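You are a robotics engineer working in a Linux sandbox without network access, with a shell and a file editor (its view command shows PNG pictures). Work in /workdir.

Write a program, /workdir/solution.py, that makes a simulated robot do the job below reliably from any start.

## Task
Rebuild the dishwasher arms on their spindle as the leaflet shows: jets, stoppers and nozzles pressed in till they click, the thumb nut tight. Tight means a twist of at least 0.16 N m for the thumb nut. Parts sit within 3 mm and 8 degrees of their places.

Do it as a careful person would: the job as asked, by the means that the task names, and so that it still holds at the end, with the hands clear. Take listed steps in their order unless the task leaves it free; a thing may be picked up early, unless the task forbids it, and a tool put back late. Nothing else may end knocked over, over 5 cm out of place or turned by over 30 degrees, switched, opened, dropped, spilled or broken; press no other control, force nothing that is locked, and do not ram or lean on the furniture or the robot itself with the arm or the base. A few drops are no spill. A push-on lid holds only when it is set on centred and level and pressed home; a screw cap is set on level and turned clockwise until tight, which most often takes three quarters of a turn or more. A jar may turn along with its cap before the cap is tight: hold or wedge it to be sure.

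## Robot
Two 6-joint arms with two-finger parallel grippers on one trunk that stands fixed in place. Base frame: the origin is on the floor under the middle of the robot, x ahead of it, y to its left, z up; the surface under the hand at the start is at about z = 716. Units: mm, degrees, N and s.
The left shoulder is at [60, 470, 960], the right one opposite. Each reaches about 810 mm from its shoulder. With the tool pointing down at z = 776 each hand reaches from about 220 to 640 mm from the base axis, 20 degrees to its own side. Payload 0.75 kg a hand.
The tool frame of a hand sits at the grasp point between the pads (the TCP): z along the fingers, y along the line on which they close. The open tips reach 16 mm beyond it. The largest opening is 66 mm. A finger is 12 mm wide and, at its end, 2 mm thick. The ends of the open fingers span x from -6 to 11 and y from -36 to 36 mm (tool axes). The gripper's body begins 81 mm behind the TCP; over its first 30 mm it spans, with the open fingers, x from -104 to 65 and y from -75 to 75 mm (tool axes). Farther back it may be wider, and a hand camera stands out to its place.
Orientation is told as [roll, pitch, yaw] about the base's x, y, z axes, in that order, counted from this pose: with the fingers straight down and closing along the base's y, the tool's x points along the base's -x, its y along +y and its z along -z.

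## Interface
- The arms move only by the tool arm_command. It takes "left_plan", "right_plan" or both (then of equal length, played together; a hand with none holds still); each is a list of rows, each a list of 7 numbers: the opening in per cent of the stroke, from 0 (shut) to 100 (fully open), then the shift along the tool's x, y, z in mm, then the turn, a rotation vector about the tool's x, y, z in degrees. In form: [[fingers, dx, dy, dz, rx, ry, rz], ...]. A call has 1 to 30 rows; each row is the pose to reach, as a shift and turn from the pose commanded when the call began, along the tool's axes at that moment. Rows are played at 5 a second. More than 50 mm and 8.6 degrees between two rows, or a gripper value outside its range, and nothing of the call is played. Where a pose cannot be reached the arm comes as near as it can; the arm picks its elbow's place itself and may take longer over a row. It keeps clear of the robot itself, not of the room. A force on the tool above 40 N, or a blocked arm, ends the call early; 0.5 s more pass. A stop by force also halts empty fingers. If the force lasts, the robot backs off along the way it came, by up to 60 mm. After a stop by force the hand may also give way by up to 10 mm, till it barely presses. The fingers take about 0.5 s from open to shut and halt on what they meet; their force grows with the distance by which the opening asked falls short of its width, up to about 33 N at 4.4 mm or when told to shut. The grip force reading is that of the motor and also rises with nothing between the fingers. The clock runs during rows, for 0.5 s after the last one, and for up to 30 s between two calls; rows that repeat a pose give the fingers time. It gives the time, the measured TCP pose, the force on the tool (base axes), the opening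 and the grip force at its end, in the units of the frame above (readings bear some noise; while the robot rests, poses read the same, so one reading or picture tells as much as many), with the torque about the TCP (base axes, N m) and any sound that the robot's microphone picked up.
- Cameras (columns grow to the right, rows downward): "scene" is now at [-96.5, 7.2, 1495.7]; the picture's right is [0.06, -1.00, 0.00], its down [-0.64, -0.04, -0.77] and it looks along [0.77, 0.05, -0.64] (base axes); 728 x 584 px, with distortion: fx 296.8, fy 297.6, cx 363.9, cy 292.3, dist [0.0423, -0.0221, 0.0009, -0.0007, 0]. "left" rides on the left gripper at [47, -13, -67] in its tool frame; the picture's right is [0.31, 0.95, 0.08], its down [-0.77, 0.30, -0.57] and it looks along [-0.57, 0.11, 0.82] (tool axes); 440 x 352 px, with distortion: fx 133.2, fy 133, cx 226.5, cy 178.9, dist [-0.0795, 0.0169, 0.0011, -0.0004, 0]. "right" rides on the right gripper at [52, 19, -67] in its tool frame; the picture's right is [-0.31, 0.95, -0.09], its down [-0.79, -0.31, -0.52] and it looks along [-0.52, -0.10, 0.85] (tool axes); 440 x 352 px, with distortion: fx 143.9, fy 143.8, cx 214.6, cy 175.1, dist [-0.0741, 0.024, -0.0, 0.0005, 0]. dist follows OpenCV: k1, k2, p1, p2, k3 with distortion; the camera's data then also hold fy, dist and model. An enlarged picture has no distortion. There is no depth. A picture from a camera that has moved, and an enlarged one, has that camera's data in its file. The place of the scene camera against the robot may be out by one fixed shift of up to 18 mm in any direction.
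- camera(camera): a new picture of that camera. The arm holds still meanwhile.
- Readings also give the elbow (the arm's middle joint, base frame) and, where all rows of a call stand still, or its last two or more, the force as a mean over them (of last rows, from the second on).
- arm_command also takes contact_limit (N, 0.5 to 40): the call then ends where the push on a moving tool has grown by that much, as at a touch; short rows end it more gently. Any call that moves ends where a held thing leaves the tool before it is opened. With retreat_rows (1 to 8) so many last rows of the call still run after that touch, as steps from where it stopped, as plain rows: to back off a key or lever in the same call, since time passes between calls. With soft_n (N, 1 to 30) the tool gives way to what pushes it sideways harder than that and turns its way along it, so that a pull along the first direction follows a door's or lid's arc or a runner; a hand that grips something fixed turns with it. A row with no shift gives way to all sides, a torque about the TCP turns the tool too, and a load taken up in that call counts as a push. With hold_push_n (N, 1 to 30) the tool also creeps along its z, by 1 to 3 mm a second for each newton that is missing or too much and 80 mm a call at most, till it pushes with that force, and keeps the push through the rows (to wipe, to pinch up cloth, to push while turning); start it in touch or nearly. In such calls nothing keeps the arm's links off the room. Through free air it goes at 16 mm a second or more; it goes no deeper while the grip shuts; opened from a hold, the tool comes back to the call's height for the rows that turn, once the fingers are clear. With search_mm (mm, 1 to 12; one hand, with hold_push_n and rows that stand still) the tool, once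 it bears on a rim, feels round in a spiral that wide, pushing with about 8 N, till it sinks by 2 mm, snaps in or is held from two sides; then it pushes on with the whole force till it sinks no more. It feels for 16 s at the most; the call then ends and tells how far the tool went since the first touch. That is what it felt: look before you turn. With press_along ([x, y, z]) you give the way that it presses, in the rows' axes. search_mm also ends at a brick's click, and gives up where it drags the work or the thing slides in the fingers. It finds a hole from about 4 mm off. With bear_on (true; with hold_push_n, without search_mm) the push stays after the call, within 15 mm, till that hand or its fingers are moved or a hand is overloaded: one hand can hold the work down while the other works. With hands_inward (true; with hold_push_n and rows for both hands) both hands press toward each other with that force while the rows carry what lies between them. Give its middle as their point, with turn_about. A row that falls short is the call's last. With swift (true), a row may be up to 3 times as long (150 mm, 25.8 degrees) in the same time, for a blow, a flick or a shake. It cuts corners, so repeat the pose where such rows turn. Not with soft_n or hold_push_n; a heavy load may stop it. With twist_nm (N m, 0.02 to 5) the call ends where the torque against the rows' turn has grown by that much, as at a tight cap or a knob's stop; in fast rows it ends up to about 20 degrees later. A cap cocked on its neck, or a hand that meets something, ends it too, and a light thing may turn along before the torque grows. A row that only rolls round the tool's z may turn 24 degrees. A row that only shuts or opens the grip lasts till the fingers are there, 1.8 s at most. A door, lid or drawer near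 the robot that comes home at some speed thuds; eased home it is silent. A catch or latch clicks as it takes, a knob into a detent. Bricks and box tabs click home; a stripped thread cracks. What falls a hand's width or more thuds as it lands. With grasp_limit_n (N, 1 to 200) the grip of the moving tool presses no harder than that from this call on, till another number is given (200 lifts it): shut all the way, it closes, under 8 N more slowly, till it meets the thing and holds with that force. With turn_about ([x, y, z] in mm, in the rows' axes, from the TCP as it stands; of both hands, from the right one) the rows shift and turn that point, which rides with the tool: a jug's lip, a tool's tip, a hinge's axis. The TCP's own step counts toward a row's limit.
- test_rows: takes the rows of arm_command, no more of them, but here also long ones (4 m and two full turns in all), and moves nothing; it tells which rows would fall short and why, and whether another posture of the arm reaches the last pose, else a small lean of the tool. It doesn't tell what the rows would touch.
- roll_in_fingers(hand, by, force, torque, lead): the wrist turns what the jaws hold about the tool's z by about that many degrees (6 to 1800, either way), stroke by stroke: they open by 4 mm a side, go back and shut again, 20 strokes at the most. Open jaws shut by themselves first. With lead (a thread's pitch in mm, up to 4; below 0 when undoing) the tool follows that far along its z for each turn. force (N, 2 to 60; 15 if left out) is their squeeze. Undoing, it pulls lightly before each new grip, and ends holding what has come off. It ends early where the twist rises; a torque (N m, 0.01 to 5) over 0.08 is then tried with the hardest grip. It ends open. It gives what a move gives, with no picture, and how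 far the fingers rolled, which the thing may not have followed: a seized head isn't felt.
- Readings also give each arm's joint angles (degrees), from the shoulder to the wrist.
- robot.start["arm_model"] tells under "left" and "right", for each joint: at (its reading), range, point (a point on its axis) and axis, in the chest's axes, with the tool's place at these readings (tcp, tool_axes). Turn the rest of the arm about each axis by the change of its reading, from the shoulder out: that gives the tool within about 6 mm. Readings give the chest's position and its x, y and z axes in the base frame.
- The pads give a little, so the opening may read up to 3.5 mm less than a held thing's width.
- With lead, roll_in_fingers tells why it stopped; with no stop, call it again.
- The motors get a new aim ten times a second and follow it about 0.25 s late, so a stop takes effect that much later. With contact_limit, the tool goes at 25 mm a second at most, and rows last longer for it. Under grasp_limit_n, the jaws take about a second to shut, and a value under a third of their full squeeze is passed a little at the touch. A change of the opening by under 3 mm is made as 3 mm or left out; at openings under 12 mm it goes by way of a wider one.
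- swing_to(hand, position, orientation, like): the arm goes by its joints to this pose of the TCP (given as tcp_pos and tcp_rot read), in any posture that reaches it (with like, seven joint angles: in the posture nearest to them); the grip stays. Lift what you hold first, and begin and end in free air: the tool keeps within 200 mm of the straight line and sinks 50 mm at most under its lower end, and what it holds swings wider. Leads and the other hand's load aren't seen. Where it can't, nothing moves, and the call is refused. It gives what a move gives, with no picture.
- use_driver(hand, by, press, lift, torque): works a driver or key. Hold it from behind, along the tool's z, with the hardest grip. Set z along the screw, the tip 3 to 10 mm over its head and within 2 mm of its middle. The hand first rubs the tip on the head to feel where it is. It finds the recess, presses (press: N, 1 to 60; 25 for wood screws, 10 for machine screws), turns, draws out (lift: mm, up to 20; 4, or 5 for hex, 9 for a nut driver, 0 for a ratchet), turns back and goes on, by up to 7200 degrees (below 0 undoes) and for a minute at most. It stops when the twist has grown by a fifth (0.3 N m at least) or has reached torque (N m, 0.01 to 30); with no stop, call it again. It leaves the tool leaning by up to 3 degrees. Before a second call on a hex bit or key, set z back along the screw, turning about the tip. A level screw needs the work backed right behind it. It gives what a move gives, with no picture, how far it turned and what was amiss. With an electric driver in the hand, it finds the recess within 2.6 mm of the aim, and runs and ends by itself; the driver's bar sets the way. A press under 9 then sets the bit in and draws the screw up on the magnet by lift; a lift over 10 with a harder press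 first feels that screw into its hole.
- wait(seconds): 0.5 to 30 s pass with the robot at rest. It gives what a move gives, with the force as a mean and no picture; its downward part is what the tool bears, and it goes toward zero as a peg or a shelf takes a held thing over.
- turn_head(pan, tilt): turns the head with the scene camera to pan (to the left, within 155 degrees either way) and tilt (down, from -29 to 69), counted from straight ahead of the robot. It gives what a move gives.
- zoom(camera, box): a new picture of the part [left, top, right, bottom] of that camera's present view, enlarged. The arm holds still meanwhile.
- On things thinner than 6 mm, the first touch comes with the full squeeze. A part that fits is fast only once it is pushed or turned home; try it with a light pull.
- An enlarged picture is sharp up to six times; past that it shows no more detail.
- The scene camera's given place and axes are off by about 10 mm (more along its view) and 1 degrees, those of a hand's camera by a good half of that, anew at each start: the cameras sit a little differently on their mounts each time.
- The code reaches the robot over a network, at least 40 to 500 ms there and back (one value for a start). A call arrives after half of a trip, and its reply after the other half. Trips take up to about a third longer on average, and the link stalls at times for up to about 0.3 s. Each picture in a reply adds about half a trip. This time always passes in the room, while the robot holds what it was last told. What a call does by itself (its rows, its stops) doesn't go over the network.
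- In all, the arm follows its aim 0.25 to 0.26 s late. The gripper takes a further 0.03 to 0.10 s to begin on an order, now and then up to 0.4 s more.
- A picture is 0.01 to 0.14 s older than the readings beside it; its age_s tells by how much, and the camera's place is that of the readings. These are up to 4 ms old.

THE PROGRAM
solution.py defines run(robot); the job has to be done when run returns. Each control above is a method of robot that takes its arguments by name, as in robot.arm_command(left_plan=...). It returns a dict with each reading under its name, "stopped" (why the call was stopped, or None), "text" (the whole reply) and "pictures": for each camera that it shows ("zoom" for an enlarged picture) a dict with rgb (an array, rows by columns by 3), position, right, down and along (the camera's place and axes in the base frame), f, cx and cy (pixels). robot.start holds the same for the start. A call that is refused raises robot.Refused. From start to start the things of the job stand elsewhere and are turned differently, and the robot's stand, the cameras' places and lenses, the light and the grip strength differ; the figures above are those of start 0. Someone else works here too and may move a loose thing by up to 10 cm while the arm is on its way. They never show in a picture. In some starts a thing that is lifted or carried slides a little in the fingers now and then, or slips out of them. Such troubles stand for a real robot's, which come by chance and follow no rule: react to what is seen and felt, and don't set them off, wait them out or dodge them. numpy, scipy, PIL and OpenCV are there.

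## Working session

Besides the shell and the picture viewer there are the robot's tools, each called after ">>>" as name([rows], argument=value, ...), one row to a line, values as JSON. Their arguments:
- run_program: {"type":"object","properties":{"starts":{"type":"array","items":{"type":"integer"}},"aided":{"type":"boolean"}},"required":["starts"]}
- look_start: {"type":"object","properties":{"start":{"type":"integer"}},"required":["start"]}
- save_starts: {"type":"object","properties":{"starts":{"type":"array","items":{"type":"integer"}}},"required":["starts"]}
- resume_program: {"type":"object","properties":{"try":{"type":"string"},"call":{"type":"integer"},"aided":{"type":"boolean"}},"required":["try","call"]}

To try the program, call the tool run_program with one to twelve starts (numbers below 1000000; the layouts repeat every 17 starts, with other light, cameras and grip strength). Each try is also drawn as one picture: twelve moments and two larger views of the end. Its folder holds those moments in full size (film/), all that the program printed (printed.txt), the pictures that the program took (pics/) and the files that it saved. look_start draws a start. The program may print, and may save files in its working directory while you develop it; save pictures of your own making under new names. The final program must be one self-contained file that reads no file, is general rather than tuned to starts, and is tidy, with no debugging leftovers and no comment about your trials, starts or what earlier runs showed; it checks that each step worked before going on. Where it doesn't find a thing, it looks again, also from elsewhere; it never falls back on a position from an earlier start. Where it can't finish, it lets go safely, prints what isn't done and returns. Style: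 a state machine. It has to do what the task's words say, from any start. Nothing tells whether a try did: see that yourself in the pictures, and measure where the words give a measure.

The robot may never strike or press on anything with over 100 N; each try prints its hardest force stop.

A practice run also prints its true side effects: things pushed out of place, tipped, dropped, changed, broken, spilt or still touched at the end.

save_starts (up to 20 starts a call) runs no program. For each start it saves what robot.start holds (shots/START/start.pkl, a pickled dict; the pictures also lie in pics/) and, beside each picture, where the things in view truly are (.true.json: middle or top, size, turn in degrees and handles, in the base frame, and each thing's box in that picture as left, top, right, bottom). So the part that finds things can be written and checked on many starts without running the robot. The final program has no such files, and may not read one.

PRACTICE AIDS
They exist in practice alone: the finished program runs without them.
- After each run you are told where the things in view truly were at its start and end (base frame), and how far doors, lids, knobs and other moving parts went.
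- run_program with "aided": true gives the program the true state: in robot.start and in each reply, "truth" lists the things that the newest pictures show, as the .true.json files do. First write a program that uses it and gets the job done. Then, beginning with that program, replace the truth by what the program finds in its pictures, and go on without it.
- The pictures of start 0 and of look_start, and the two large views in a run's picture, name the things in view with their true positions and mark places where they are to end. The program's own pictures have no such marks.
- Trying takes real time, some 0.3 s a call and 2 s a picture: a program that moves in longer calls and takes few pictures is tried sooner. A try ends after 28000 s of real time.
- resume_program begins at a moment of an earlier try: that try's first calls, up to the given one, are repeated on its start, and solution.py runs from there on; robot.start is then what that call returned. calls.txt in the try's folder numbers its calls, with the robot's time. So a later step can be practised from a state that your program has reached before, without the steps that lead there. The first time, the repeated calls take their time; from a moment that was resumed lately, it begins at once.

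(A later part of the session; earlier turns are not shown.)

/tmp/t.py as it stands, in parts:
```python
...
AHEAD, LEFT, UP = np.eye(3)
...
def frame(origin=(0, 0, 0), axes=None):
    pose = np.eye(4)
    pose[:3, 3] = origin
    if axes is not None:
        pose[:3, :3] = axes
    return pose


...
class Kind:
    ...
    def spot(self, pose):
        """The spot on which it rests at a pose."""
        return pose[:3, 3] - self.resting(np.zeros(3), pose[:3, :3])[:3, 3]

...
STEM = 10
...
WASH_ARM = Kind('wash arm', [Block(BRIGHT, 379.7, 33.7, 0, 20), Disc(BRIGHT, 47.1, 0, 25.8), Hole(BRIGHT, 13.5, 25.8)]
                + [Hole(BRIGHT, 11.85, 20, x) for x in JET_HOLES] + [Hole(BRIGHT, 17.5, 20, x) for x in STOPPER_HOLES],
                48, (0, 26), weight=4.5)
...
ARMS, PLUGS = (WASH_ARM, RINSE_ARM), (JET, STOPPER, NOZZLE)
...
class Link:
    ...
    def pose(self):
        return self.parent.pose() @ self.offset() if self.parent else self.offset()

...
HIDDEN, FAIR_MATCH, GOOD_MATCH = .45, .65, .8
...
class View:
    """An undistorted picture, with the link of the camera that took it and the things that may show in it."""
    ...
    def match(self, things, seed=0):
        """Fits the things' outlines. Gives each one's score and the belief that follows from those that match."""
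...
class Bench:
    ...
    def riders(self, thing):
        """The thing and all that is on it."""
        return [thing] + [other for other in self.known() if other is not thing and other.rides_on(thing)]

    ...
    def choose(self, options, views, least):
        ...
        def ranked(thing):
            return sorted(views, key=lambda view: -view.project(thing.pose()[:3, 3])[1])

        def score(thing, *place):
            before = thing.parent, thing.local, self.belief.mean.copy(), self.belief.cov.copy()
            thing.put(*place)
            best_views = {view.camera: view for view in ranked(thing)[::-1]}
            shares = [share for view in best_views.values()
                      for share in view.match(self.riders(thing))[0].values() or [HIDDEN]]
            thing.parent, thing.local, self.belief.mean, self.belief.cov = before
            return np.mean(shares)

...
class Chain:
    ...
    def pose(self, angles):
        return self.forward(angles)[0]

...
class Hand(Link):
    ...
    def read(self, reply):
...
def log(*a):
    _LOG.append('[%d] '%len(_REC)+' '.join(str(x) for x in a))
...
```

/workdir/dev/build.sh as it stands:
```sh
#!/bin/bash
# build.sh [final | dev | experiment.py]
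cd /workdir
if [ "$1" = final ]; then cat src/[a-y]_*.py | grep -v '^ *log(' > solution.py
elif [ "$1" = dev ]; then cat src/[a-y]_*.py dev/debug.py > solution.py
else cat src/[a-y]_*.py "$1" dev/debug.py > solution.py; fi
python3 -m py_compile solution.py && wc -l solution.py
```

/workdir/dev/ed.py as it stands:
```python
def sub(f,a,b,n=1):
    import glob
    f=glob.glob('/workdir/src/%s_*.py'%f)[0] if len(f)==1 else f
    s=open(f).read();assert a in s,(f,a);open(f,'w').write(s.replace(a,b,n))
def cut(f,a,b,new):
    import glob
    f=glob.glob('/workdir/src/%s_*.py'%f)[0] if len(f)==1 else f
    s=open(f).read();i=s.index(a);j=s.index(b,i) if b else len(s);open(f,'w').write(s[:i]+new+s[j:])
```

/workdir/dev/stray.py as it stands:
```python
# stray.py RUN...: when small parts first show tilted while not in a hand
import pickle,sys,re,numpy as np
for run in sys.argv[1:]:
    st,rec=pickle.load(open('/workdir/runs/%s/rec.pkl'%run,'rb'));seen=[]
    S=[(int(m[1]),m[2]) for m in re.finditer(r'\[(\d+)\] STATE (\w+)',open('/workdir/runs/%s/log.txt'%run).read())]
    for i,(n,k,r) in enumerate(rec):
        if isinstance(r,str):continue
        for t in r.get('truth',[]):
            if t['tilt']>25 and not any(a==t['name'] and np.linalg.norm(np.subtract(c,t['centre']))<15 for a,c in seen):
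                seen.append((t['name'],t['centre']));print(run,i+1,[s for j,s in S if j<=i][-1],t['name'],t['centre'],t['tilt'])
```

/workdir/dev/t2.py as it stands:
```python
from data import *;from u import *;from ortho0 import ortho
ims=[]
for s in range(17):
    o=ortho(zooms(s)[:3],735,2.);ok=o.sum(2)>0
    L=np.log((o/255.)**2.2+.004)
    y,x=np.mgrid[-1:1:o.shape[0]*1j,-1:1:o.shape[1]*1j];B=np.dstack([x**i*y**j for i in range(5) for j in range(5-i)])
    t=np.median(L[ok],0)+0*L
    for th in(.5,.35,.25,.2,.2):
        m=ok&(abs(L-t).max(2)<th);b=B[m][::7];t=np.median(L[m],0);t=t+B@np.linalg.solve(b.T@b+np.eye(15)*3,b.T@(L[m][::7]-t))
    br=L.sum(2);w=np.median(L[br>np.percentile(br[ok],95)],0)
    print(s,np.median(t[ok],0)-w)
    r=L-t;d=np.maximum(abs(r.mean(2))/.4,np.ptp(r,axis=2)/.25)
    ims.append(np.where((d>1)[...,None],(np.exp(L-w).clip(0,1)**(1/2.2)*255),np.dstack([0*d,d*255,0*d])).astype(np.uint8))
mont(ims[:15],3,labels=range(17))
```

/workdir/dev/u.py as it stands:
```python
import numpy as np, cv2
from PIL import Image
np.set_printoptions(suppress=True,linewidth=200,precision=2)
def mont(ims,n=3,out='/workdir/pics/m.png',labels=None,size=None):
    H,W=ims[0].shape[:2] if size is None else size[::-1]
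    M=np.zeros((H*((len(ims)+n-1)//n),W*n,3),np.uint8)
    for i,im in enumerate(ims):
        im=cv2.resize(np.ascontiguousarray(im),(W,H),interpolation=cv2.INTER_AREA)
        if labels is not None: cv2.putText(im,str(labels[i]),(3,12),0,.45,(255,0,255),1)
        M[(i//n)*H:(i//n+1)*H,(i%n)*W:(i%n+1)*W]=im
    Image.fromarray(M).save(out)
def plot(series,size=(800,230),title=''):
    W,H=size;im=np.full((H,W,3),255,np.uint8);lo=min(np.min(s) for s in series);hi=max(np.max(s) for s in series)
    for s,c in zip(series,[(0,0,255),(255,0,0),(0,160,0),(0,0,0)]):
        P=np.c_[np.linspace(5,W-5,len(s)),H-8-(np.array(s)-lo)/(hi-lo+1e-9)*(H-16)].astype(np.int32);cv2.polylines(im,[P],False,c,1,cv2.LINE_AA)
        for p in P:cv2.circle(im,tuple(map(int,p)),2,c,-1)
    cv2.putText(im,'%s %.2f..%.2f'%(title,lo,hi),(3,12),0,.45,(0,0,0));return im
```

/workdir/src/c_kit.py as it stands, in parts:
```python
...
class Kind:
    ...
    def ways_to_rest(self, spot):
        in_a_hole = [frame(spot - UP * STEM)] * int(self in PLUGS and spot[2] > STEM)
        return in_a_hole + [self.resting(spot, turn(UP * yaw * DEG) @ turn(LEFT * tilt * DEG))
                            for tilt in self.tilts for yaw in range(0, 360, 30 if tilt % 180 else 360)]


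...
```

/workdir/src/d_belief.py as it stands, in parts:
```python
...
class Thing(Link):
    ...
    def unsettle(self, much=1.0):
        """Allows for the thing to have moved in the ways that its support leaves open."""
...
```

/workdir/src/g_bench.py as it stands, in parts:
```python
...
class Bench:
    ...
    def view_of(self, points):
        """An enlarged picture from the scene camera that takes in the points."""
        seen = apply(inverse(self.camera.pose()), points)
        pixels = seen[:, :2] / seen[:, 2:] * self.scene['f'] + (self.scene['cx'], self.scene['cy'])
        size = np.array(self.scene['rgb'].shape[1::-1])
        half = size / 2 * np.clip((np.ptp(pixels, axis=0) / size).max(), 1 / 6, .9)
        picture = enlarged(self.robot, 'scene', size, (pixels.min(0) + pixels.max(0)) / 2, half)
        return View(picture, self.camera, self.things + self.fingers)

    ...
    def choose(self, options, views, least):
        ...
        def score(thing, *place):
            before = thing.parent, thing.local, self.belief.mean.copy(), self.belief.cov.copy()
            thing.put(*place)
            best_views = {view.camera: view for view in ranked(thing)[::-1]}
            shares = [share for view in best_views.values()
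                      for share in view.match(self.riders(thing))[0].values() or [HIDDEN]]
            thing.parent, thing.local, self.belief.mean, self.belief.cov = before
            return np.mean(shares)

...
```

```bash
cd /workdir && tail -22 /tmp/replay.txt | cut -c1-200; grep '^\[99[0-9]\]\|^\[1000\]' runs/055_start52/log.txt | cut -c1-200
```

```text
[1000] STATE choose 1121.2 real 0
[1000] PLAN stopper (-174, 0, 10) 4.2 ('left', 20)
[1000] STATE fetch 1121.2 real 2
[990]    see fing:100 fing:100 wash:100 rack:100 thum:100 jet:100 stop:95 cam [-0.1 -0.3  0.3  0.2 -0.  -0.1]
[990] STATE choose 1111.5 real 1349
[990] PLAN stopper (-174, 0, 10) inf None
[990] TROUBLE there is no way to grip the stopper
[990] STATE recover 1111.5 real 1353
[991] wait r   {'seconds': 1.0} -> [452.2, -266.2, 821.5] F [-1  0 -9] w 33.1  
[991] STATE free_hands 1117.5 real 1356
[992] arm_ r 11 [  50  251  -22 -192]  -> [321.2, -475.0, 1024.0] F [6 1 6] w 33.1  
[993] swin r   {'position': [319.47, -475.64, 1028.78], 'orientation': [-2.46, 0.16, -1.8]} -> [320.5, -475.1, 1023.6] F [4 1 0] w 33.1  
[993] STATE search 1121.2 real 1359
[999]    see wash:75 thum:100 stop:100 nozz:97 nozz:100 cam [ 0.  -0.   0.1  0.   0.  -0. ]
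[999]    see spin:76 wash:88 rack:95 jet:100 jet:100 jet:100 jet:100 jet:100 jet:100 stop:100 stop:24 cam [-0.3 -0.1 -0.3  0.  -0.  -0. ]
[999]    see wash:100 rack:100 spac:100 nozz:100 nozz:100 cam [-0.   0.1 -0.1 -0.  -0.  -0. ]
[999]    see wash:81 thum:100 jet:100 jet:100 stop:100 nozz:94 nozz:97 cam [ 0.  0. -0. -0. -0.  0.]
[999]    see spin:81 wash:87 rins:100 thum:100 jet:100 jet:100 jet:100 jet:100 jet:100 jet:100 stop:100 cam [-0.2 -0.1 -0.1  0.  -0.   0. ]
[999]    see wash:94 rins:100 rack:100 spac:100 jet:100 cam [-0.  -0.  -0.1  0.  -0.  -0. ]
[1000]    see spin:80 wash:88 jet:100 jet:100 jet:100 jet:100 jet:100 jet:100 stop:100 cam [-0.1 -0.1 -0.   0.  -0.   0. ]
[1000]    see stop:92 cam [-0.  0. -0. -0. -0. -0.]
[1000] RES fallen stopper [330.98 -68.67   6.09] [ 0.   -0.01  1.  ]
[1000] STATE choose 1121.2 real 1374
[1000] STATE inspect 1121.2 real 1374
```

```bash
cd /workdir/dev && SOL=/tmp/t.py timeout 550 python3 rp.py 055_start52 997 1004 1010 2>&1 | tail -3; grep 'RES\|PLAN' /tmp/replay.txt | tail -5; cd ..; dev/lg 055_start40 820 845 'see' | cut -c1-150 | tail -22;  python3 dev/stray.py 055_start40 055_start47
```

```text
diverged at 1005 wait arm_command
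[1000] RES fallen stopper [330.98 -68.67   6.09] [ 0.   -0.01  1.  ]
[1004] RES inspected ('stopper', array([337.88, -75.94,  27.24]), array([-0.9 ,  0.44, -0.  ]))
[1004] PLAN stopper (0, 0) 18.8 ('left', 45)
[832] RES lost jet 0.0
[832] stage 28 [0.6 0.6 0.4]
[833] r 2 [44 4 4 11] -> [285.8 9.8 768.1] F [2 3 5] w 28.2 
[834] RES lost jet 0.0
[834] stage 17 [0.2 0.3 0.4]
[835] r 1 [44 3 2 8] -> [283.5 8.2 759.4] F [2 4 4] w 28.2 
[836] RES lost jet 0.0
[836] stage 9 [0. -0.2 -0.2]
[837] r 1 [44 2 1 6] -> [281.4 7.7 753.0] F [2 3 5] w 28.2 
[838] RES lost jet 0.0
[838] stage 3 [-0.5 -0.1 -0.3]
[839] r 1 [44 1 0 5] -> [280.6 7.8 748.6] F [2 4 6] w 28.2 
[839] final [-0.7 0.4 0.1]
[840] r 2 [0 0 0 0] {'grasp_limit_n': 6.0} -> [279.0 6.5 746.4] F [-4 -9 4] w 0.0 
[841] r 2 [0 0 0 0] {'grasp_limit_n': 200.0} -> [279.0 6.5 746.4] F [-4 -10 4] w 0.0 
[841] TROUBLE the fingers missed the jet
[841] STATE recover 1018.6 real 1163
[842] wait r {'seconds': 1.0} -> [279.0 6.5 746.4] F [-5 -10 4] w 0.0 
[842] STATE free_hands 1020.3 real 1164
[843] r 1 [0 -2 -1 -5] -> [278.4 5.9 746.3] F [-2 -4 -1] w 0.0 
[844] r 2 [18 0 0 0] -> [278.2 5.3 746.1] F [-1 -2 1] w 11.9 
[845] r 18 [18 418 -44 -360] -> [318.5 -467.3 1033.4] F [0 2 5] w 11.9 
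055_start40 831 fetch wash jet [247.0, -26.0, 725.0] 84
055_start40 975 fetch wash jet [251.0, -29.0, 753.0] 90
055_start40 976 pass_on wash jet [286.0, -8.0, 801.0] 45
055_start40 1392 insert rinse nozzle [455.0, -555.0, 724.0] 89
055_start40 1426 fetch rinse nozzle [456.0, -557.0, 749.0] 90
055_start40 1427 pass_on rinse nozzle [371.0, -249.0, 842.0] 92
055_start40 1428 pass_on rinse nozzle [305.0, -2.0, 895.0] 92
055_start40 1429 pass_on rinse nozzle [305.0, 0.0, 779.0] 89
055_start40 1433 pass_on rinse nozzle [299.0, 0.0, 752.0] 90
055_start40 1437 pass_on rinse nozzle [292.0, -4.0, 733.0] 90
055_start40 1520 pass_on rinse nozzle [294.0, 11.0, 779.0] 90
055_start40 1524 pass_on rinse nozzle [285.0, 10.0, 751.0] 90
055_start40 1528 pass_on rinse nozzle [279.0, 6.0, 732.0] 90
055_start40 1593 pass_on rinse nozzle [288.0, 2.0, 828.0] 84
055_start47 689 fetch wash jet [259.0, 27.0, 736.0] 90
055_start47 734 fetch wash jet [271.0, 37.0, 766.0] 91
055_start47 735 pass_on wash jet [283.0, 12.0, 808.0] 48
```

```bash
cd /workdir/dev && python3 - <<'E'
s=open('/tmp/t.py').read()
s=s.replace("""            thing.parent, thing.local, self.belief.mean, self.belief.cov = before
            return np.mean(shares)""","""            if len(views)==2: log('OPT', place[1][:3,3].round(), place[1][:3,2].round(1), '->', thing.pose()[:3,3].round(), np.round(shares,2), round(np.mean(shares),3))
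            thing.parent, thing.local, self.belief.mean, self.belief.cov = before
            return np.mean(shares)""")
open('/tmp/t2.py','w').write(s)
E
SOL=/tmp/t2.py timeout 550 python3 rp.py 055_start52 997 1001 1004 2>&1 | tail -3; grep OPT /tmp/replay.txt | awk '{print $NF, $0}' | sort -rn | head -6;  grep OPT /tmp/replay.txt | grep '\[0. 0. 1.\]'; cat ../src/e_view.py
```

```text
0.791 [1004] OPT [337. -74.  27.] [-0.9  0.5  0. ] -> [337. -74.  27.] [0.58 1.  ] 0.791
0.725 [1004] OPT [331. -59.  13.] [-0.  -0.9  0.4] -> [331. -59.  13.] [1.   0.45] 0.725
0.704 [1004] OPT [326. -60.  13.] [ 0.5 -0.8  0.4] -> [326. -60.  13.] [0.96 0.45] 0.704
0.683 [1004] OPT [341. -69.  13.] [-0.9  0.   0.4] -> [341. -69.  13.] [0.92 0.45] 0.683
0.665 [1004] OPT [340. -64.  13.] [-0.8 -0.5  0.4] -> [340. -64.  13.] [0.88 0.45] 0.665
0.655 [1004] OPT [327. -68.  16.] [0. 0. 1.] -> [327. -68.  16.] [0.86 0.45] 0.655
[1004] OPT [331. -69.   6.] [0. 0. 1.] -> [331. -69.   6.] [0.78 0.45] 0.613
[1004] OPT [327. -68.   6.] [0. 0. 1.] -> [327. -68.   6.] [0.78 0.45] 0.613
[1004] OPT [327. -68.  16.] [0. 0. 1.] -> [327. -68.  16.] [0.86 0.45] 0.655
# ---------------------------------------------------------------- fitting outlines to pictures

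MATCH = .55         # the share of an outline that must lie on edges
HIDDEN, FAIR_MATCH, GOOD_MATCH = .45, .65, .8
FEWEST_POINTS = 10  # with less of an outline in sight, a picture tells nothing of the thing

Outline = namedtuple('Outline', 'pixels normals paints owners flow')


def camera_pose(picture):
    axes = np.c_[picture['right'], picture['down'], picture['along']]
    return frame(picture['position'], Rotation.from_matrix(axes).as_matrix())


def enlarged(robot, camera, size, middle, half):
    """A picture of the part of a camera's view that reaches so far from a pixel, moved inside the view if need be."""
    middle = np.clip(middle, half + 1, size - half - 1)
    return robot.zoom(camera=camera, box=np.r_[middle - half, middle + half].tolist())['pictures']['zoom']


def with_warmth(colours, floor, scale):
    """The colours with a fourth channel that tells red from blue whatever the shading."""
    red, blue = colours[..., 0], colours[..., 2]
    return np.dstack([colours, scale * (red - blue) / (red + blue + floor)])


def slopes(rgb, blur):
    """For each pixel and paint, the direction in which the paint fades: of unit length on a clear edge."""
    smooth = with_warmth(cv2.GaussianBlur(rgb, (0, 0), blur), 30, 120)
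    across, down = (cv2.Sobel(smooth, -1, 1 - axis, axis, scale=-1 / 8) @ PAINT_MIX.T for axis in (0, 1))
    size = np.sqrt(across ** 2 + down ** 2 + 6)
    return across / size, down / size


def balanced(rgb):
    """The picture without its cast toward red or blue."""
    pixels = rgb[::4, ::4].reshape(-1, 3) + 1.0
    red, _, blue = pixels[pixels[:, 1] >= np.median(pixels[:, 1])].T
    return (rgb * np.median(red / blue) ** np.array([-.5, 0, .5])).astype(np.float32)


class View:
    """An undistorted picture, with the link of the camera that took it and the things that may show in it."""

    def __init__(self, picture, camera, things):
        self.rgb, self.camera, self.things, self.belief = balanced(picture['rgb']), camera, things, camera.belief
        self.focal, self.centre = picture['f'], np.array([picture['cx'], picture['cy']])
        self.size = np.array(self.rgb.shape[1::-1])
        self.light = cv2.GaussianBlur((self.rgb / 255) ** 2.2, (0, 0), .8)
        self.slopes = [slope.astype(np.float16) for slope in slopes(self.rgb, 2)]

    def project(self, points):
        """Pixels of points, and how far inside the picture they are."""
        seen = apply(inverse(self.camera.pose()), points)
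        pixels = seen[..., :2] / np.maximum(seen[..., 2:], 1e-3) * self.focal + self.centre
        return pixels, np.minimum(pixels, self.size - 1 - pixels).min(-1)

    def in_sight(self, points, owners, things):
        eye = self.camera.pose()[:3, 3]
        clear = np.ones(len(points), bool)
        for index, thing in enumerate(things + [other for other in self.things if other.found and other not in things]):
            back = inverse(thing.pose())
            start = apply(back, eye)
            rays = apply(back, points) - start
            for solid in thing.kind.bodies:
                enter, leave = solid.hides(start, rays, .7)
                behind = (enter < leave) & (leave > 0) & (enter < 1)
                if isinstance(solid, Hull):
                    clear &= ~behind | (owners == index)
                elif behind.any():
                    core_enter, core_leave = solid.hides(start, rays, -.3 - max(solid.bevels))
                    clear &= ~(behind & ((leave < 1) | (core_enter < np.minimum(core_leave, 1))))
        return clear

    def outline(self, things):
        """Where the belief puts the things' edges, and how they move in the picture as the belief changes."""
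        camera = self.camera.pose()
        rows = [np.zeros((0, 11))]
        for index, thing in enumerate(things):
            pose = thing.pose()
            eye = apply(inverse(pose), camera[:3, 3])
            spacing = min(length(eye) / self.focal * (4 if thing.kind.paint == BRIGHT else 2.5), 3)
            for solid in thing.kind.solids:
                for points, tangents, outward in solid.outline(eye, spacing):
                    rows.append(np.c_[apply(pose, points), tangents @ pose[:3, :3].T, outward @ pose[:3, :3].T,
                                      np.tile((solid.paint, index), (len(points), 1))])
        rows = np.vstack(rows)
        sharp = (rows[:, :3] - camera[:3, 3]) @ camera[:3, 2] < 1.3 * self.focal
        rows = rows[sharp & (self.project(rows[:, :3])[1] > 3)]
        rows = rows[self.in_sight(rows[:, :3], rows[:, 10], things)]
        points = rows[:, :3]
        seen = apply(inverse(camera), points)
        slants = seen[:, :2] / seen[:, 2:]
        gain = (camera[:3, :2].T - slants[..., None] * camera[:3, 2]) * self.focal / seen[:, 2:, None]
        normals = unit(np.einsum('nij,nj->ni', gain, rows[:, 3:6]))[:, ::-1] * (1, -1)
        normals *= np.sign(np.einsum('ni,nij,nj->n', normals, gain, rows[:, 6:9]))[:, None]
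        paints, owners = rows[:, 9:].T.astype(int)
        levers = np.concatenate([gain, np.cross(points[:, None], gain)], 2)
        flow = np.zeros((len(points), 2, len(self.belief.mean)))
        own_motion = self.camera.motion()
        for index in np.unique(owners):
            flow[owners == index] = levers[owners == index] @ (things[index].motion() - own_motion)
        return Outline(self.project(points)[0], normals, paints, owners, flow)

    def rough_match(self, outline, root, seed):
        """The likeliest draw from the belief that lays the outline near edges."""
        pixels, normals, paints, _, flow = (values[::len(outline.pixels) // 300 + 1] for values in outline)
        flow = flow.reshape(2 * len(pixels), -1) @ root
        modes = np.linalg.eigh(flow.T @ flow)[1]
        shifts = flow @ modes
        wide = np.abs(shifts).max(0) > 1.5
        if not wide.any():
            return np.zeros(root.shape[1])
        dice = np.random.default_rng(seed)
        best = np.zeros((1, wide.sum()))
        for scatter in (1.3, .5, .2, .07):
            draws = np.resize(best, (1200, wide.sum()))
            draws[len(best):] += scatter * dice.standard_normal(draws[len(best):].shape)
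            moved = pixels + (draws @ shifts[:, wide].T).reshape(len(draws), -1, 2)
            x, y = np.clip(moved + .5, 0, self.size - 1).astype(int).T
            fit = sum(slope[y, x, paints[:, None]] * normal[:, None] for slope, normal in zip(self.slopes, normals.T))
            best = draws[np.argsort(.5 * (draws ** 2).sum(1) - (np.maximum(fit, 0) ** 3).sum(0))[:12]]
        return modes[:, wide] @ best[0]

    def nearest_edges(self, outline, reach):
        """How far outward of each point an edge of its paint lies, in pixels, and how clear it is, from 0 to 1."""
        steps = np.arange(-reach - 1, reach + 1.01, .5)
        places = (outline.pixels[:, None] + steps[:, None] * outline.normals[:, None]).astype(np.float32)
        light = cv2.remap(self.light, places, None, cv2.INTER_CUBIC, borderMode=cv2.BORDER_REPLICATE)
        exposure = 116 / (np.abs(light).mean((1, 2))[:, None] + .003) ** .55
        paint = np.einsum('nsc,nc->ns', with_warmth(light, .012, 60 / exposure), PAINT_MIX[outline.paints]) * exposure
        fall = paint[:, :-2] - paint[:, 2:]
        before, here, after = fall[:, :-2], fall[:, 1:-1], fall[:, 2:]
        peaks = np.where((here >= before) & (here > after) & (here > 3), here, 0)
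        best = np.arange(len(peaks)), (peaks * np.exp(-(steps[2:-2] / reach) ** 2)).argmax(1)
        fine = .25 * (before[best] - after[best]) / np.minimum(before[best] - 2 * here[best] + after[best], -1e-6)
        return steps[2:-2][best[1]] + np.clip(fine, -.5, .5), np.minimum(peaks[best] / 6, 1)

    def match(self, things, seed=0):
        """Fits the things' outlines. Gives each one's score and the belief that follows from those that match."""
        prior, root = self.belief.mean, self.belief.root()
        outline = self.outline(things)
        if len(outline.pixels) < FEWEST_POINTS:
            return {}, prior, self.belief.cov
        draw = self.rough_match(outline, root, seed)
        for reach in (6, 3, 2):
            self.belief.mean = prior + root @ draw
            outline = self.outline(things)
            self.belief.mean = prior
            if len(outline.pixels) < FEWEST_POINTS:
                return {}, prior, self.belief.cov
            offsets, clearness = self.nearest_edges(outline, reach)
            gain = np.einsum('ni,nij->nj', outline.normals, outline.flow) @ root
            wanted = offsets + gain @ draw
            counts = np.bincount(outline.owners, minlength=len(things))
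            trust = clearness * 4 / (1 + counts[outline.owners] / 80)
            for scale in np.geomspace(reach / 2, .5, 4):
                weights = trust / (1 + ((wanted - gain @ draw) / scale) ** 2)
                draw = np.linalg.solve(gain.T * weights @ gain + np.eye(len(draw)), gain.T * weights @ wanted)
        hits = np.bincount(outline.owners, clearness * (np.abs(wanted - gain @ draw) < 1.2), len(things))
        shares = hits / np.maximum(counts, FEWEST_POINTS) + [thing.credit() for thing in things]
        weights *= shares[outline.owners] >= MATCH
        doubt = np.linalg.inv(gain.T * weights @ gain + np.eye(len(draw)))
        scores = {thing: share for thing, share, count in zip(things, shares, counts) if count >= FEWEST_POINTS}
        return scores, prior + root @ doubt @ (gain.T * weights @ wanted), root @ doubt @ root.T

    def lock_on(self, things):
        """Updates a belief that may be far out from the best of many fits, if the things match in it as a whole."""
        scores, mean, cov = max((self.match(things, seed) for seed in range(16)), key=lambda fit: sum(fit[0].values()))
        log('RES lock', len(scores), round(np.mean(list(scores.values()) or 0), 2))
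        if sum(scores.values()) > FAIR_MATCH * len(scores):
            self.belief.mean, self.belief.cov = mean, cov

    def absorb(self, things):
        """Updates the belief from the things that match; gives the score of each thing in sight."""
        scores = {}
        while things:
            latest, self.belief.mean, self.belief.cov = self.match(things)
            scores.update(latest)
            things = [thing for thing, score in latest.items() if score < MATCH]
            if len(things) == len(latest):
                break
        return scores
```

View /workdir/pics/m.png

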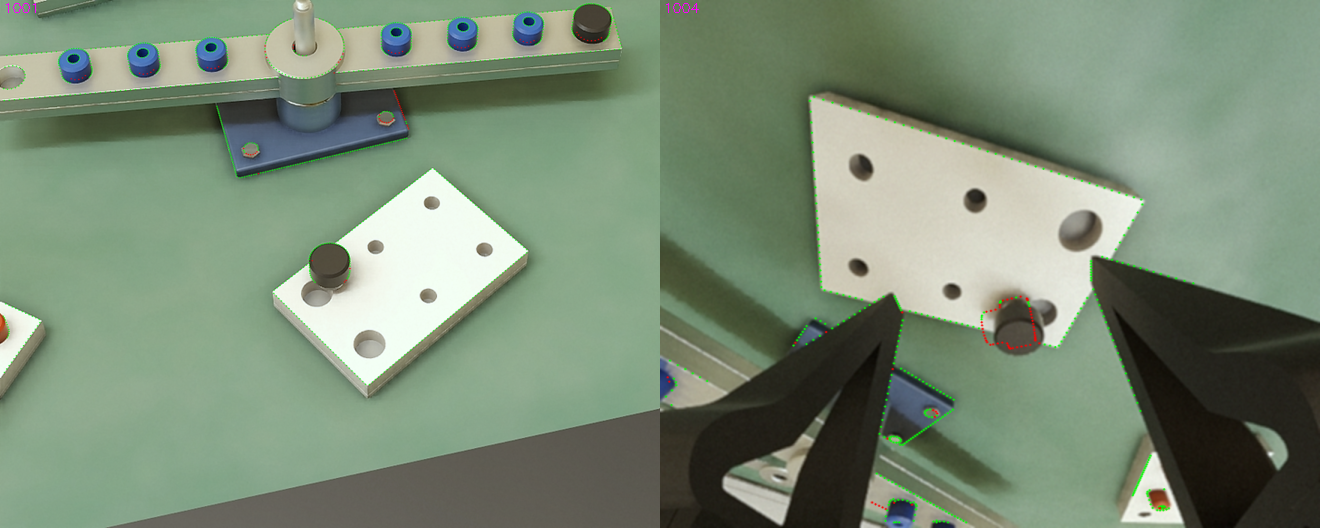

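```bash
cd /workdir/dev && python3 - <<'E'
from ed import *
sub('g','''        return View(picture, self.camera, self.things + self.fingers)''','''        return View(picture, self.camera, self.things)''')
s=open('/tmp/t2.py').read()
s=s.replace("View(picture, self.camera, self.things + self.fingers)","View(picture, self.camera, self.things)")
open('/tmp/t2.py','w').write(s)
E
SOL=/tmp/t2.py timeout 550 python3 rp.py 055_start52 997 1001 1004 2>&1 | tail -3; grep OPT /tmp/replay.txt | awk '{print $NF, $0}' | sort -rn | head -6; grep 'RES\|PLAN' /tmp/replay.txt | tail -3; grep -n "fingers" ../src/g_bench.py ../src/h_hand.py | grep -v '"""\|#' | cut -c1-140
```

```text
0.857 [1004] OPT [331. -69.   6.] [0. 0. 1.] -> [331. -69.   6.] [0.78 0.94] 0.857
0.857 [1004] OPT [327. -68.   6.] [0. 0. 1.] -> [327. -68.   6.] [0.78 0.94] 0.857
0.835 [1004] OPT [327. -68.  16.] [0. 0. 1.] -> [327. -68.  16.] [0.86 0.81] 0.835
0.83 [1004] OPT [341. -69.  13.] [-0.9  0.   0.4] -> [341. -69.  13.] [0.92 0.74] 0.83
0.764 [1004] OPT [340. -64.  13.] [-0.8 -0.5  0.4] -> [340. -64.  13.] [0.88 0.65] 0.764
0.724 [1004] OPT [327. -68.  38.] [ 0.  0. -1.] -> [327. -68.  38.] [0.6  0.84] 0.724
[1000] RES fallen stopper [330.98 -68.67   6.09] [ 0.   -0.01  1.  ]
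[1004] RES inspected ('stopper', array([330.97, -68.63,   6.1 ]), array([ 0.  , -0.01,  1.  ]))
[1004] PLAN stopper (-174, 0, 10) 4.2 ('left', 20)
../src/g_bench.py:28:        self.things, self.hands, self.fingers = [], [], []
../src/h_hand.py:78:        self.fingers = {side: Thing(belief, kind, self) for side, kind in FINGERS.items()}
../src/h_hand.py:80:        bench.fingers += self.fingers.values()
../src/h_hand.py:102:        for side, finger in self.fingers.items():
../src/h_hand.py:263:        return View(picture, self.camera, self.bench.things + self.bench.fingers)
```

```bash
cd /workdir/dev && sed -n 60,119p ../src/d_belief.py; python3 - <<'E'
from ed import *
old='''            best_views = {view.camera: view for view in ranked(thing)[::-1]}
            shares = [share for view in best_views.values()
                      for share in view.match(self.riders(thing))[0].values() or [HIDDEN]]
'''
new='''            shares = []
            for view in {view.camera: view for view in ranked(thing)[::-1]}.values():
                scores, self.belief.mean, self.belief.cov = view.match(self.riders(thing))
                shares += scores.values() or [HIDDEN]
                thing.unsettle(1)
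'''
sub('g',old,new)
s=open('/tmp/t2.py').read()
assert old in s
s=s.replace(old,new)
open('/tmp/t2.py','w').write(s)
E
SOL=/tmp/t2.py timeout 550 python3 rp.py 055_start52 997 1001 1004 2>&1 | tail -3; grep OPT /tmp/replay.txt | awk '{print $NF, $0}' | sort -rn | head -4; grep 'RES\|PLAN' /tmp/replay.txt | tail -3; grep -H 'RES inspected' ../runs/05[2345]*/log.txt | grep -v start52 | cut -c1-150
```

```text
    def level(self, deviations):
        """Takes the frame to lie level again: on the bench top, or at the height where it was put on its parent."""
        offset = self.offset()
        self.put(self.parent, flat(*offset[:2, 3], self.local[2, 3] if self.parent else 0, yaw_of(offset)), deviations)

    def rides_on(self, link):
        return self is link or bool(self.parent) and self.parent.rides_on(link)

    def loosen(self, deviations):
        self.belief.loosen(self.span, deviations)

    def step(self):
        return self.belief.mean[self.span] * MM_AND_DEGREES

    def offset(self):
        return nudged(self.local, self.step())

    def pose(self):
        return self.parent.pose() @ self.offset() if self.parent else self.offset()

    def motion(self):
        """The frame's twist for a unit change in each entry of the belief."""
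        if self.parent:
            motion, axes = self.parent.motion(), self.parent.pose()[:3, :3]
        else:
            motion, axes = np.zeros((6, len(self.belief.mean))), np.eye(3)
        motion[:, self.span] = np.c_[np.r_[axes, np.zeros((3, 3))], twists(self.pose()[:3, 3], axes.T)]
        return motion


class Thing(Link):
    def __init__(self, belief, kind, parent=None):
        super().__init__(belief, parent)
        self.kind, self.found = kind, False
        self.doubts = []        # the spots on which it may rest, while that isn't sure

    def forget(self):
        self.hang_on(None)
        self.found = False

    def in_hand(self):
        return bool(self.parent) and not isinstance(self.parent, Thing)

    def credit(self):
        """What the fingers feel need not show as well as what has to be found."""
        return .2 * (self.in_hand() and self.kind.width > 0)

    def unsettle(self, much=1.0):
        """Allows for the thing to have moved in the ways that its support leaves open."""
        if not self.parent:
            self.loosen(much * spread(1, 0, 0, .6))
        elif self.in_hand():
            self.loosen(much * (ARM_PLAY if self.kind in ARMS else spread(.3, .3, .8, .8)))
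        elif self.parent.kind is SPINDLE:
            self.loosen(much * spread(.05, .05, .1, .6))
        else:
            self.loosen(much * spread(.05, .2, .4))
            self.parent.unsettle(much)

0.857 [1004] OPT [331. -69.   6.] [0. 0. 1.] -> [329. -68.   9.] [0.78 0.94] 0.857
0.857 [1004] OPT [327. -68.   6.] [0. 0. 1.] -> [329. -68.   9.] [0.78 0.94] 0.857
0.844 [1004] OPT [327. -68.  16.] [0. 0. 1.] -> [325. -68.  16.] [0.86 0.83] 0.844
0.706 [1004] OPT [327. -68.  38.] [ 0.  0. -1.] -> [329. -69.  39.] [0.6  0.81] 0.706
[1000] RES fallen stopper [330.98 -68.67   6.09] [ 0.   -0.01  1.  ]
[1004] RES inspected ('stopper', array([330.97, -68.63,   6.1 ]), array([ 0.  , -0.01,  1.  ]))
[1004] PLAN stopper (-174, 0, 10) 4.2 ('left', 20)
../runs/052_start13/log.txt:[616] RES inspected ('stopper', array([327.08, -95.1 ,  36.98]), array([ 0.01,  0.  , -1.  ]))
../runs/052_start13/log.txt:[675] RES inspected ('stopper', array([299.53, -33.09,   5.3 ]), array([0.01, 0.01, 1.  ]))
../runs/052_start13/log.txt:[759] RES inspected ('stopper', array([295.42, -89.81,  10.76]), array([0.84, 0.39, 0.37]))
../runs/052_start13/log.txt:[773] RES inspected ('stopper', array([303.42, -90.33,   4.95]), array([ 0., -0.,  1.]))
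../runs/052_start13/log.txt:[831] RES inspected ('stopper', array([ 437.06, -222.32,   10.58]), array([ 0.41,  0.91, -0.02]))
../runs/052_start13/log.txt:[881] RES inspected None
../runs/052_start13/log.txt:[895] RES inspected None
../runs/052_start14/log.txt:[339] RES inspected ('nozzle', array([ 334.6 , -619.94,   -0.76]), array([0.  , 0.01, 1.  ]))
../runs/052_start4/log.txt:[1370] RES inspected ('nozzle', array([ 318.6, -503.7,    8.1]), array([0.67, 0.74, 0.  ]))
../runs/052_start6/log.txt:[932] RES inspected ('stopper', array([322.63,  20.98,  10.15]), array([0.25, 0.97, 0.  ]))
../runs/052_start6/log.txt:[1107] RES inspected None
../runs/052_start6/log.txt:[1118] RES inspected None
../runs/052_start6/log.txt:[1131] RES inspected None
../runs/052_start6/log.txt:[1199] RES inspected None
../runs/052_start9/log.txt:[1537] RES inspected None
../runs/052_start9/log.txt:[1551] RES inspected None
../runs/053_start24/log.txt:[2240] RES inspected ('thumb nut', array([ 452.72, -193.4 ,  115.58]), array([ 0.82, -0.58, -0.01]))
../runs/055_start40/log.txt:[956] RES inspected ('jet', array([247.24, -26.29,   9.07]), array([ 0.79,  0.62, -0.01]))
../runs/055_start40/log.txt:[1408] RES inspected ('nozzle', array([ 470.95, -546.96,    7.19]), array([-0.92, -0.4 ,  0.01]))
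../runs/055_start47/log.txt:[715] RES inspected ('jet', array([278.84,  44.48,   9.58]), array([ 0.15, -0.99, -0.  ]))
```

```bash
cd /workdir/dev && python3 - <<'E'
from ed import *
old='''            best_views = {view.camera: view for view in ranked(thing)[::-1]}
            shares = [share for view in best_views.values()
                      for share in view.match(self.riders(thing))[0].values() or [HIDDEN]]
'''
new='''            shares = []
            for view in {view.camera: view for view in ranked(thing)[::-1]}.values():
                scores, self.belief.mean, self.belief.cov = view.match(self.riders(thing))
                shares += scores.values() or [HIDDEN]
                thing.unsettle(1)
'''
sub('g',new,old)
a='''        in_a_hole = [frame(spot - UP * STEM)] * int(self in PLUGS and spot[2] > STEM)
        return in_a_hole + ['''
b='''        in_an_arm = [frame(spot - UP * STEM)] * int(self in PLUGS and spot[2] > WASH_ARM.height)
        return in_an_arm + ['''
sub('c',a,b)
s=open('/tmp/t2.py').read()
s=s.replace(new,old).replace(a,b)
open('/tmp/t2.py','w').write(s)
E
SOL=/tmp/t2.py timeout 550 python3 rp.py 055_start52 997 1001 1004 2>&1 | tail -3;  grep 'RES\|PLAN' /tmp/replay.txt | tail -3
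for a in "055_start40 945 956" "055_start40 1400 1408" "055_start47 707 715"; do SOL=/tmp/t2.py timeout 550 python3 rp.py $a 2>&1 | tail -3;  grep 'RES\|PLAN' /tmp/replay.txt | tail -3; grep OPT /tmp/replay.txt | awk '{print $NF, $0}' | sort -rn | head -2; done
```

```text
[1000] RES fallen stopper [325.   -68.1   15.87] [-0.01  0.01  1.  ]
[1004] RES inspected ('stopper', array([324.9 , -68.  ,  16.11]), array([-0.01,  0.  ,  1.  ]))
[1004] PLAN stopper (-174, 0, 10) 3.8 ('left', 20)
[949] RES fallen jet [246.65 -24.46   8.17] [0.84 0.54 0.02]
[956] RES inspected ('jet', array([247.22, -26.27,   9.18]), array([ 0.79,  0.62, -0.01]))
[956] PLAN jet (0, 0) 18.7 ('left', 40)
0.885 [956] OPT [248. -24.   9.] [0.9 0.5 0. ] -> [248. -24.   9.] [1.   0.77] 0.885
0.884 [956] OPT [252. -28.   9.] [0.5 0.9 0. ] -> [252. -28.   9.] [1.   0.77] 0.884
[1404] RES fallen nozzle [ 470.96 -547.17    7.06] [-0.92 -0.38  0.02]
[1408] RES inspected ('nozzle', array([ 470.9 , -547.04,    7.16]), array([-0.92, -0.39,  0.01]))
[1408] PLAN nozzle (0, 0) 102.1 ('right', 10)
0.769 [1408] OPT [ 468. -550.    7.] [-1.  0.  0.] -> [ 468. -550.    7.] [0.75 0.79] 0.769
0.764 [1408] OPT [ 472. -551.    7.] [-1.  0.  0.] -> [ 472. -551.    7.] [0.75 0.78] 0.764
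[711] RES fallen jet [279.09  44.76   8.46] [ 0.15 -0.99  0.01]
[715] RES inspected ('jet', array([278.24,  44.53,   9.01]), array([ 0.18, -0.98,  0.01]))
[715] PLAN jet (0, 0) 31.4 ('right', 40)
0.922 [715] OPT [281.  45.   9.] [-0. -1.  0.] -> [281.  45.   9.] [0.98 0.86] 0.922
0.913 [715] OPT [280.  43.   9.] [-0. -1.  0.] -> [280.  43.   9.] [0.97 0.86] 0.913
```

```bash
cd /workdir && dev/build.sh final && python3 dev/lint.py; rm -rf /tmp/src_056; cp -r src /tmp/src_056; grep -n 'log(\|open(\|truth\|pickle' solution.py; head -30 solution.py
```

```text
2306 solution.py
unused in outline {'spacing', 'eye'}
unused in hides {'grow', 'eye'}
unused in outline {'eye'}
unused in outline {'eye'}
unused in outline {'spacing'}
unread attrs set()
undefined set()
703:        light = np.log((self.rgb / 255) ** 2.2 + .004)
"""Rebuilds a dishwasher's spray arms on their spindle.

The leaflet's order is: thrust washer, wash arm, six jets, two stoppers, spacer bush, rinse arm, four nozzles, thumb
nut. Jets, stoppers and nozzles are called plugs here.

Every picture is compared with the outlines of simple models of the parts and the fingers. The fit updates one joint
belief about where the parts are and how far the arms and cameras are from their readings, and the hands steer by it.
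The state machine, Job, is at the end of the file.
"""

import itertools
from collections import Counter, namedtuple
from contextlib import suppress
from enum import Enum, auto

import cv2
import numpy as np
from scipy import ndimage
from scipy.spatial import ConvexHull
from scipy.spatial.transform import Rotation

# ---------------------------------------------------------------- geometry

DEG = np.pi / 180
AHEAD, LEFT, UP = np.eye(3)
FINGERS_DOWN = np.diag([-1.0, 1.0, -1.0])


def turn(vector):
    """Rotation matrix of a rotation vector."""
```

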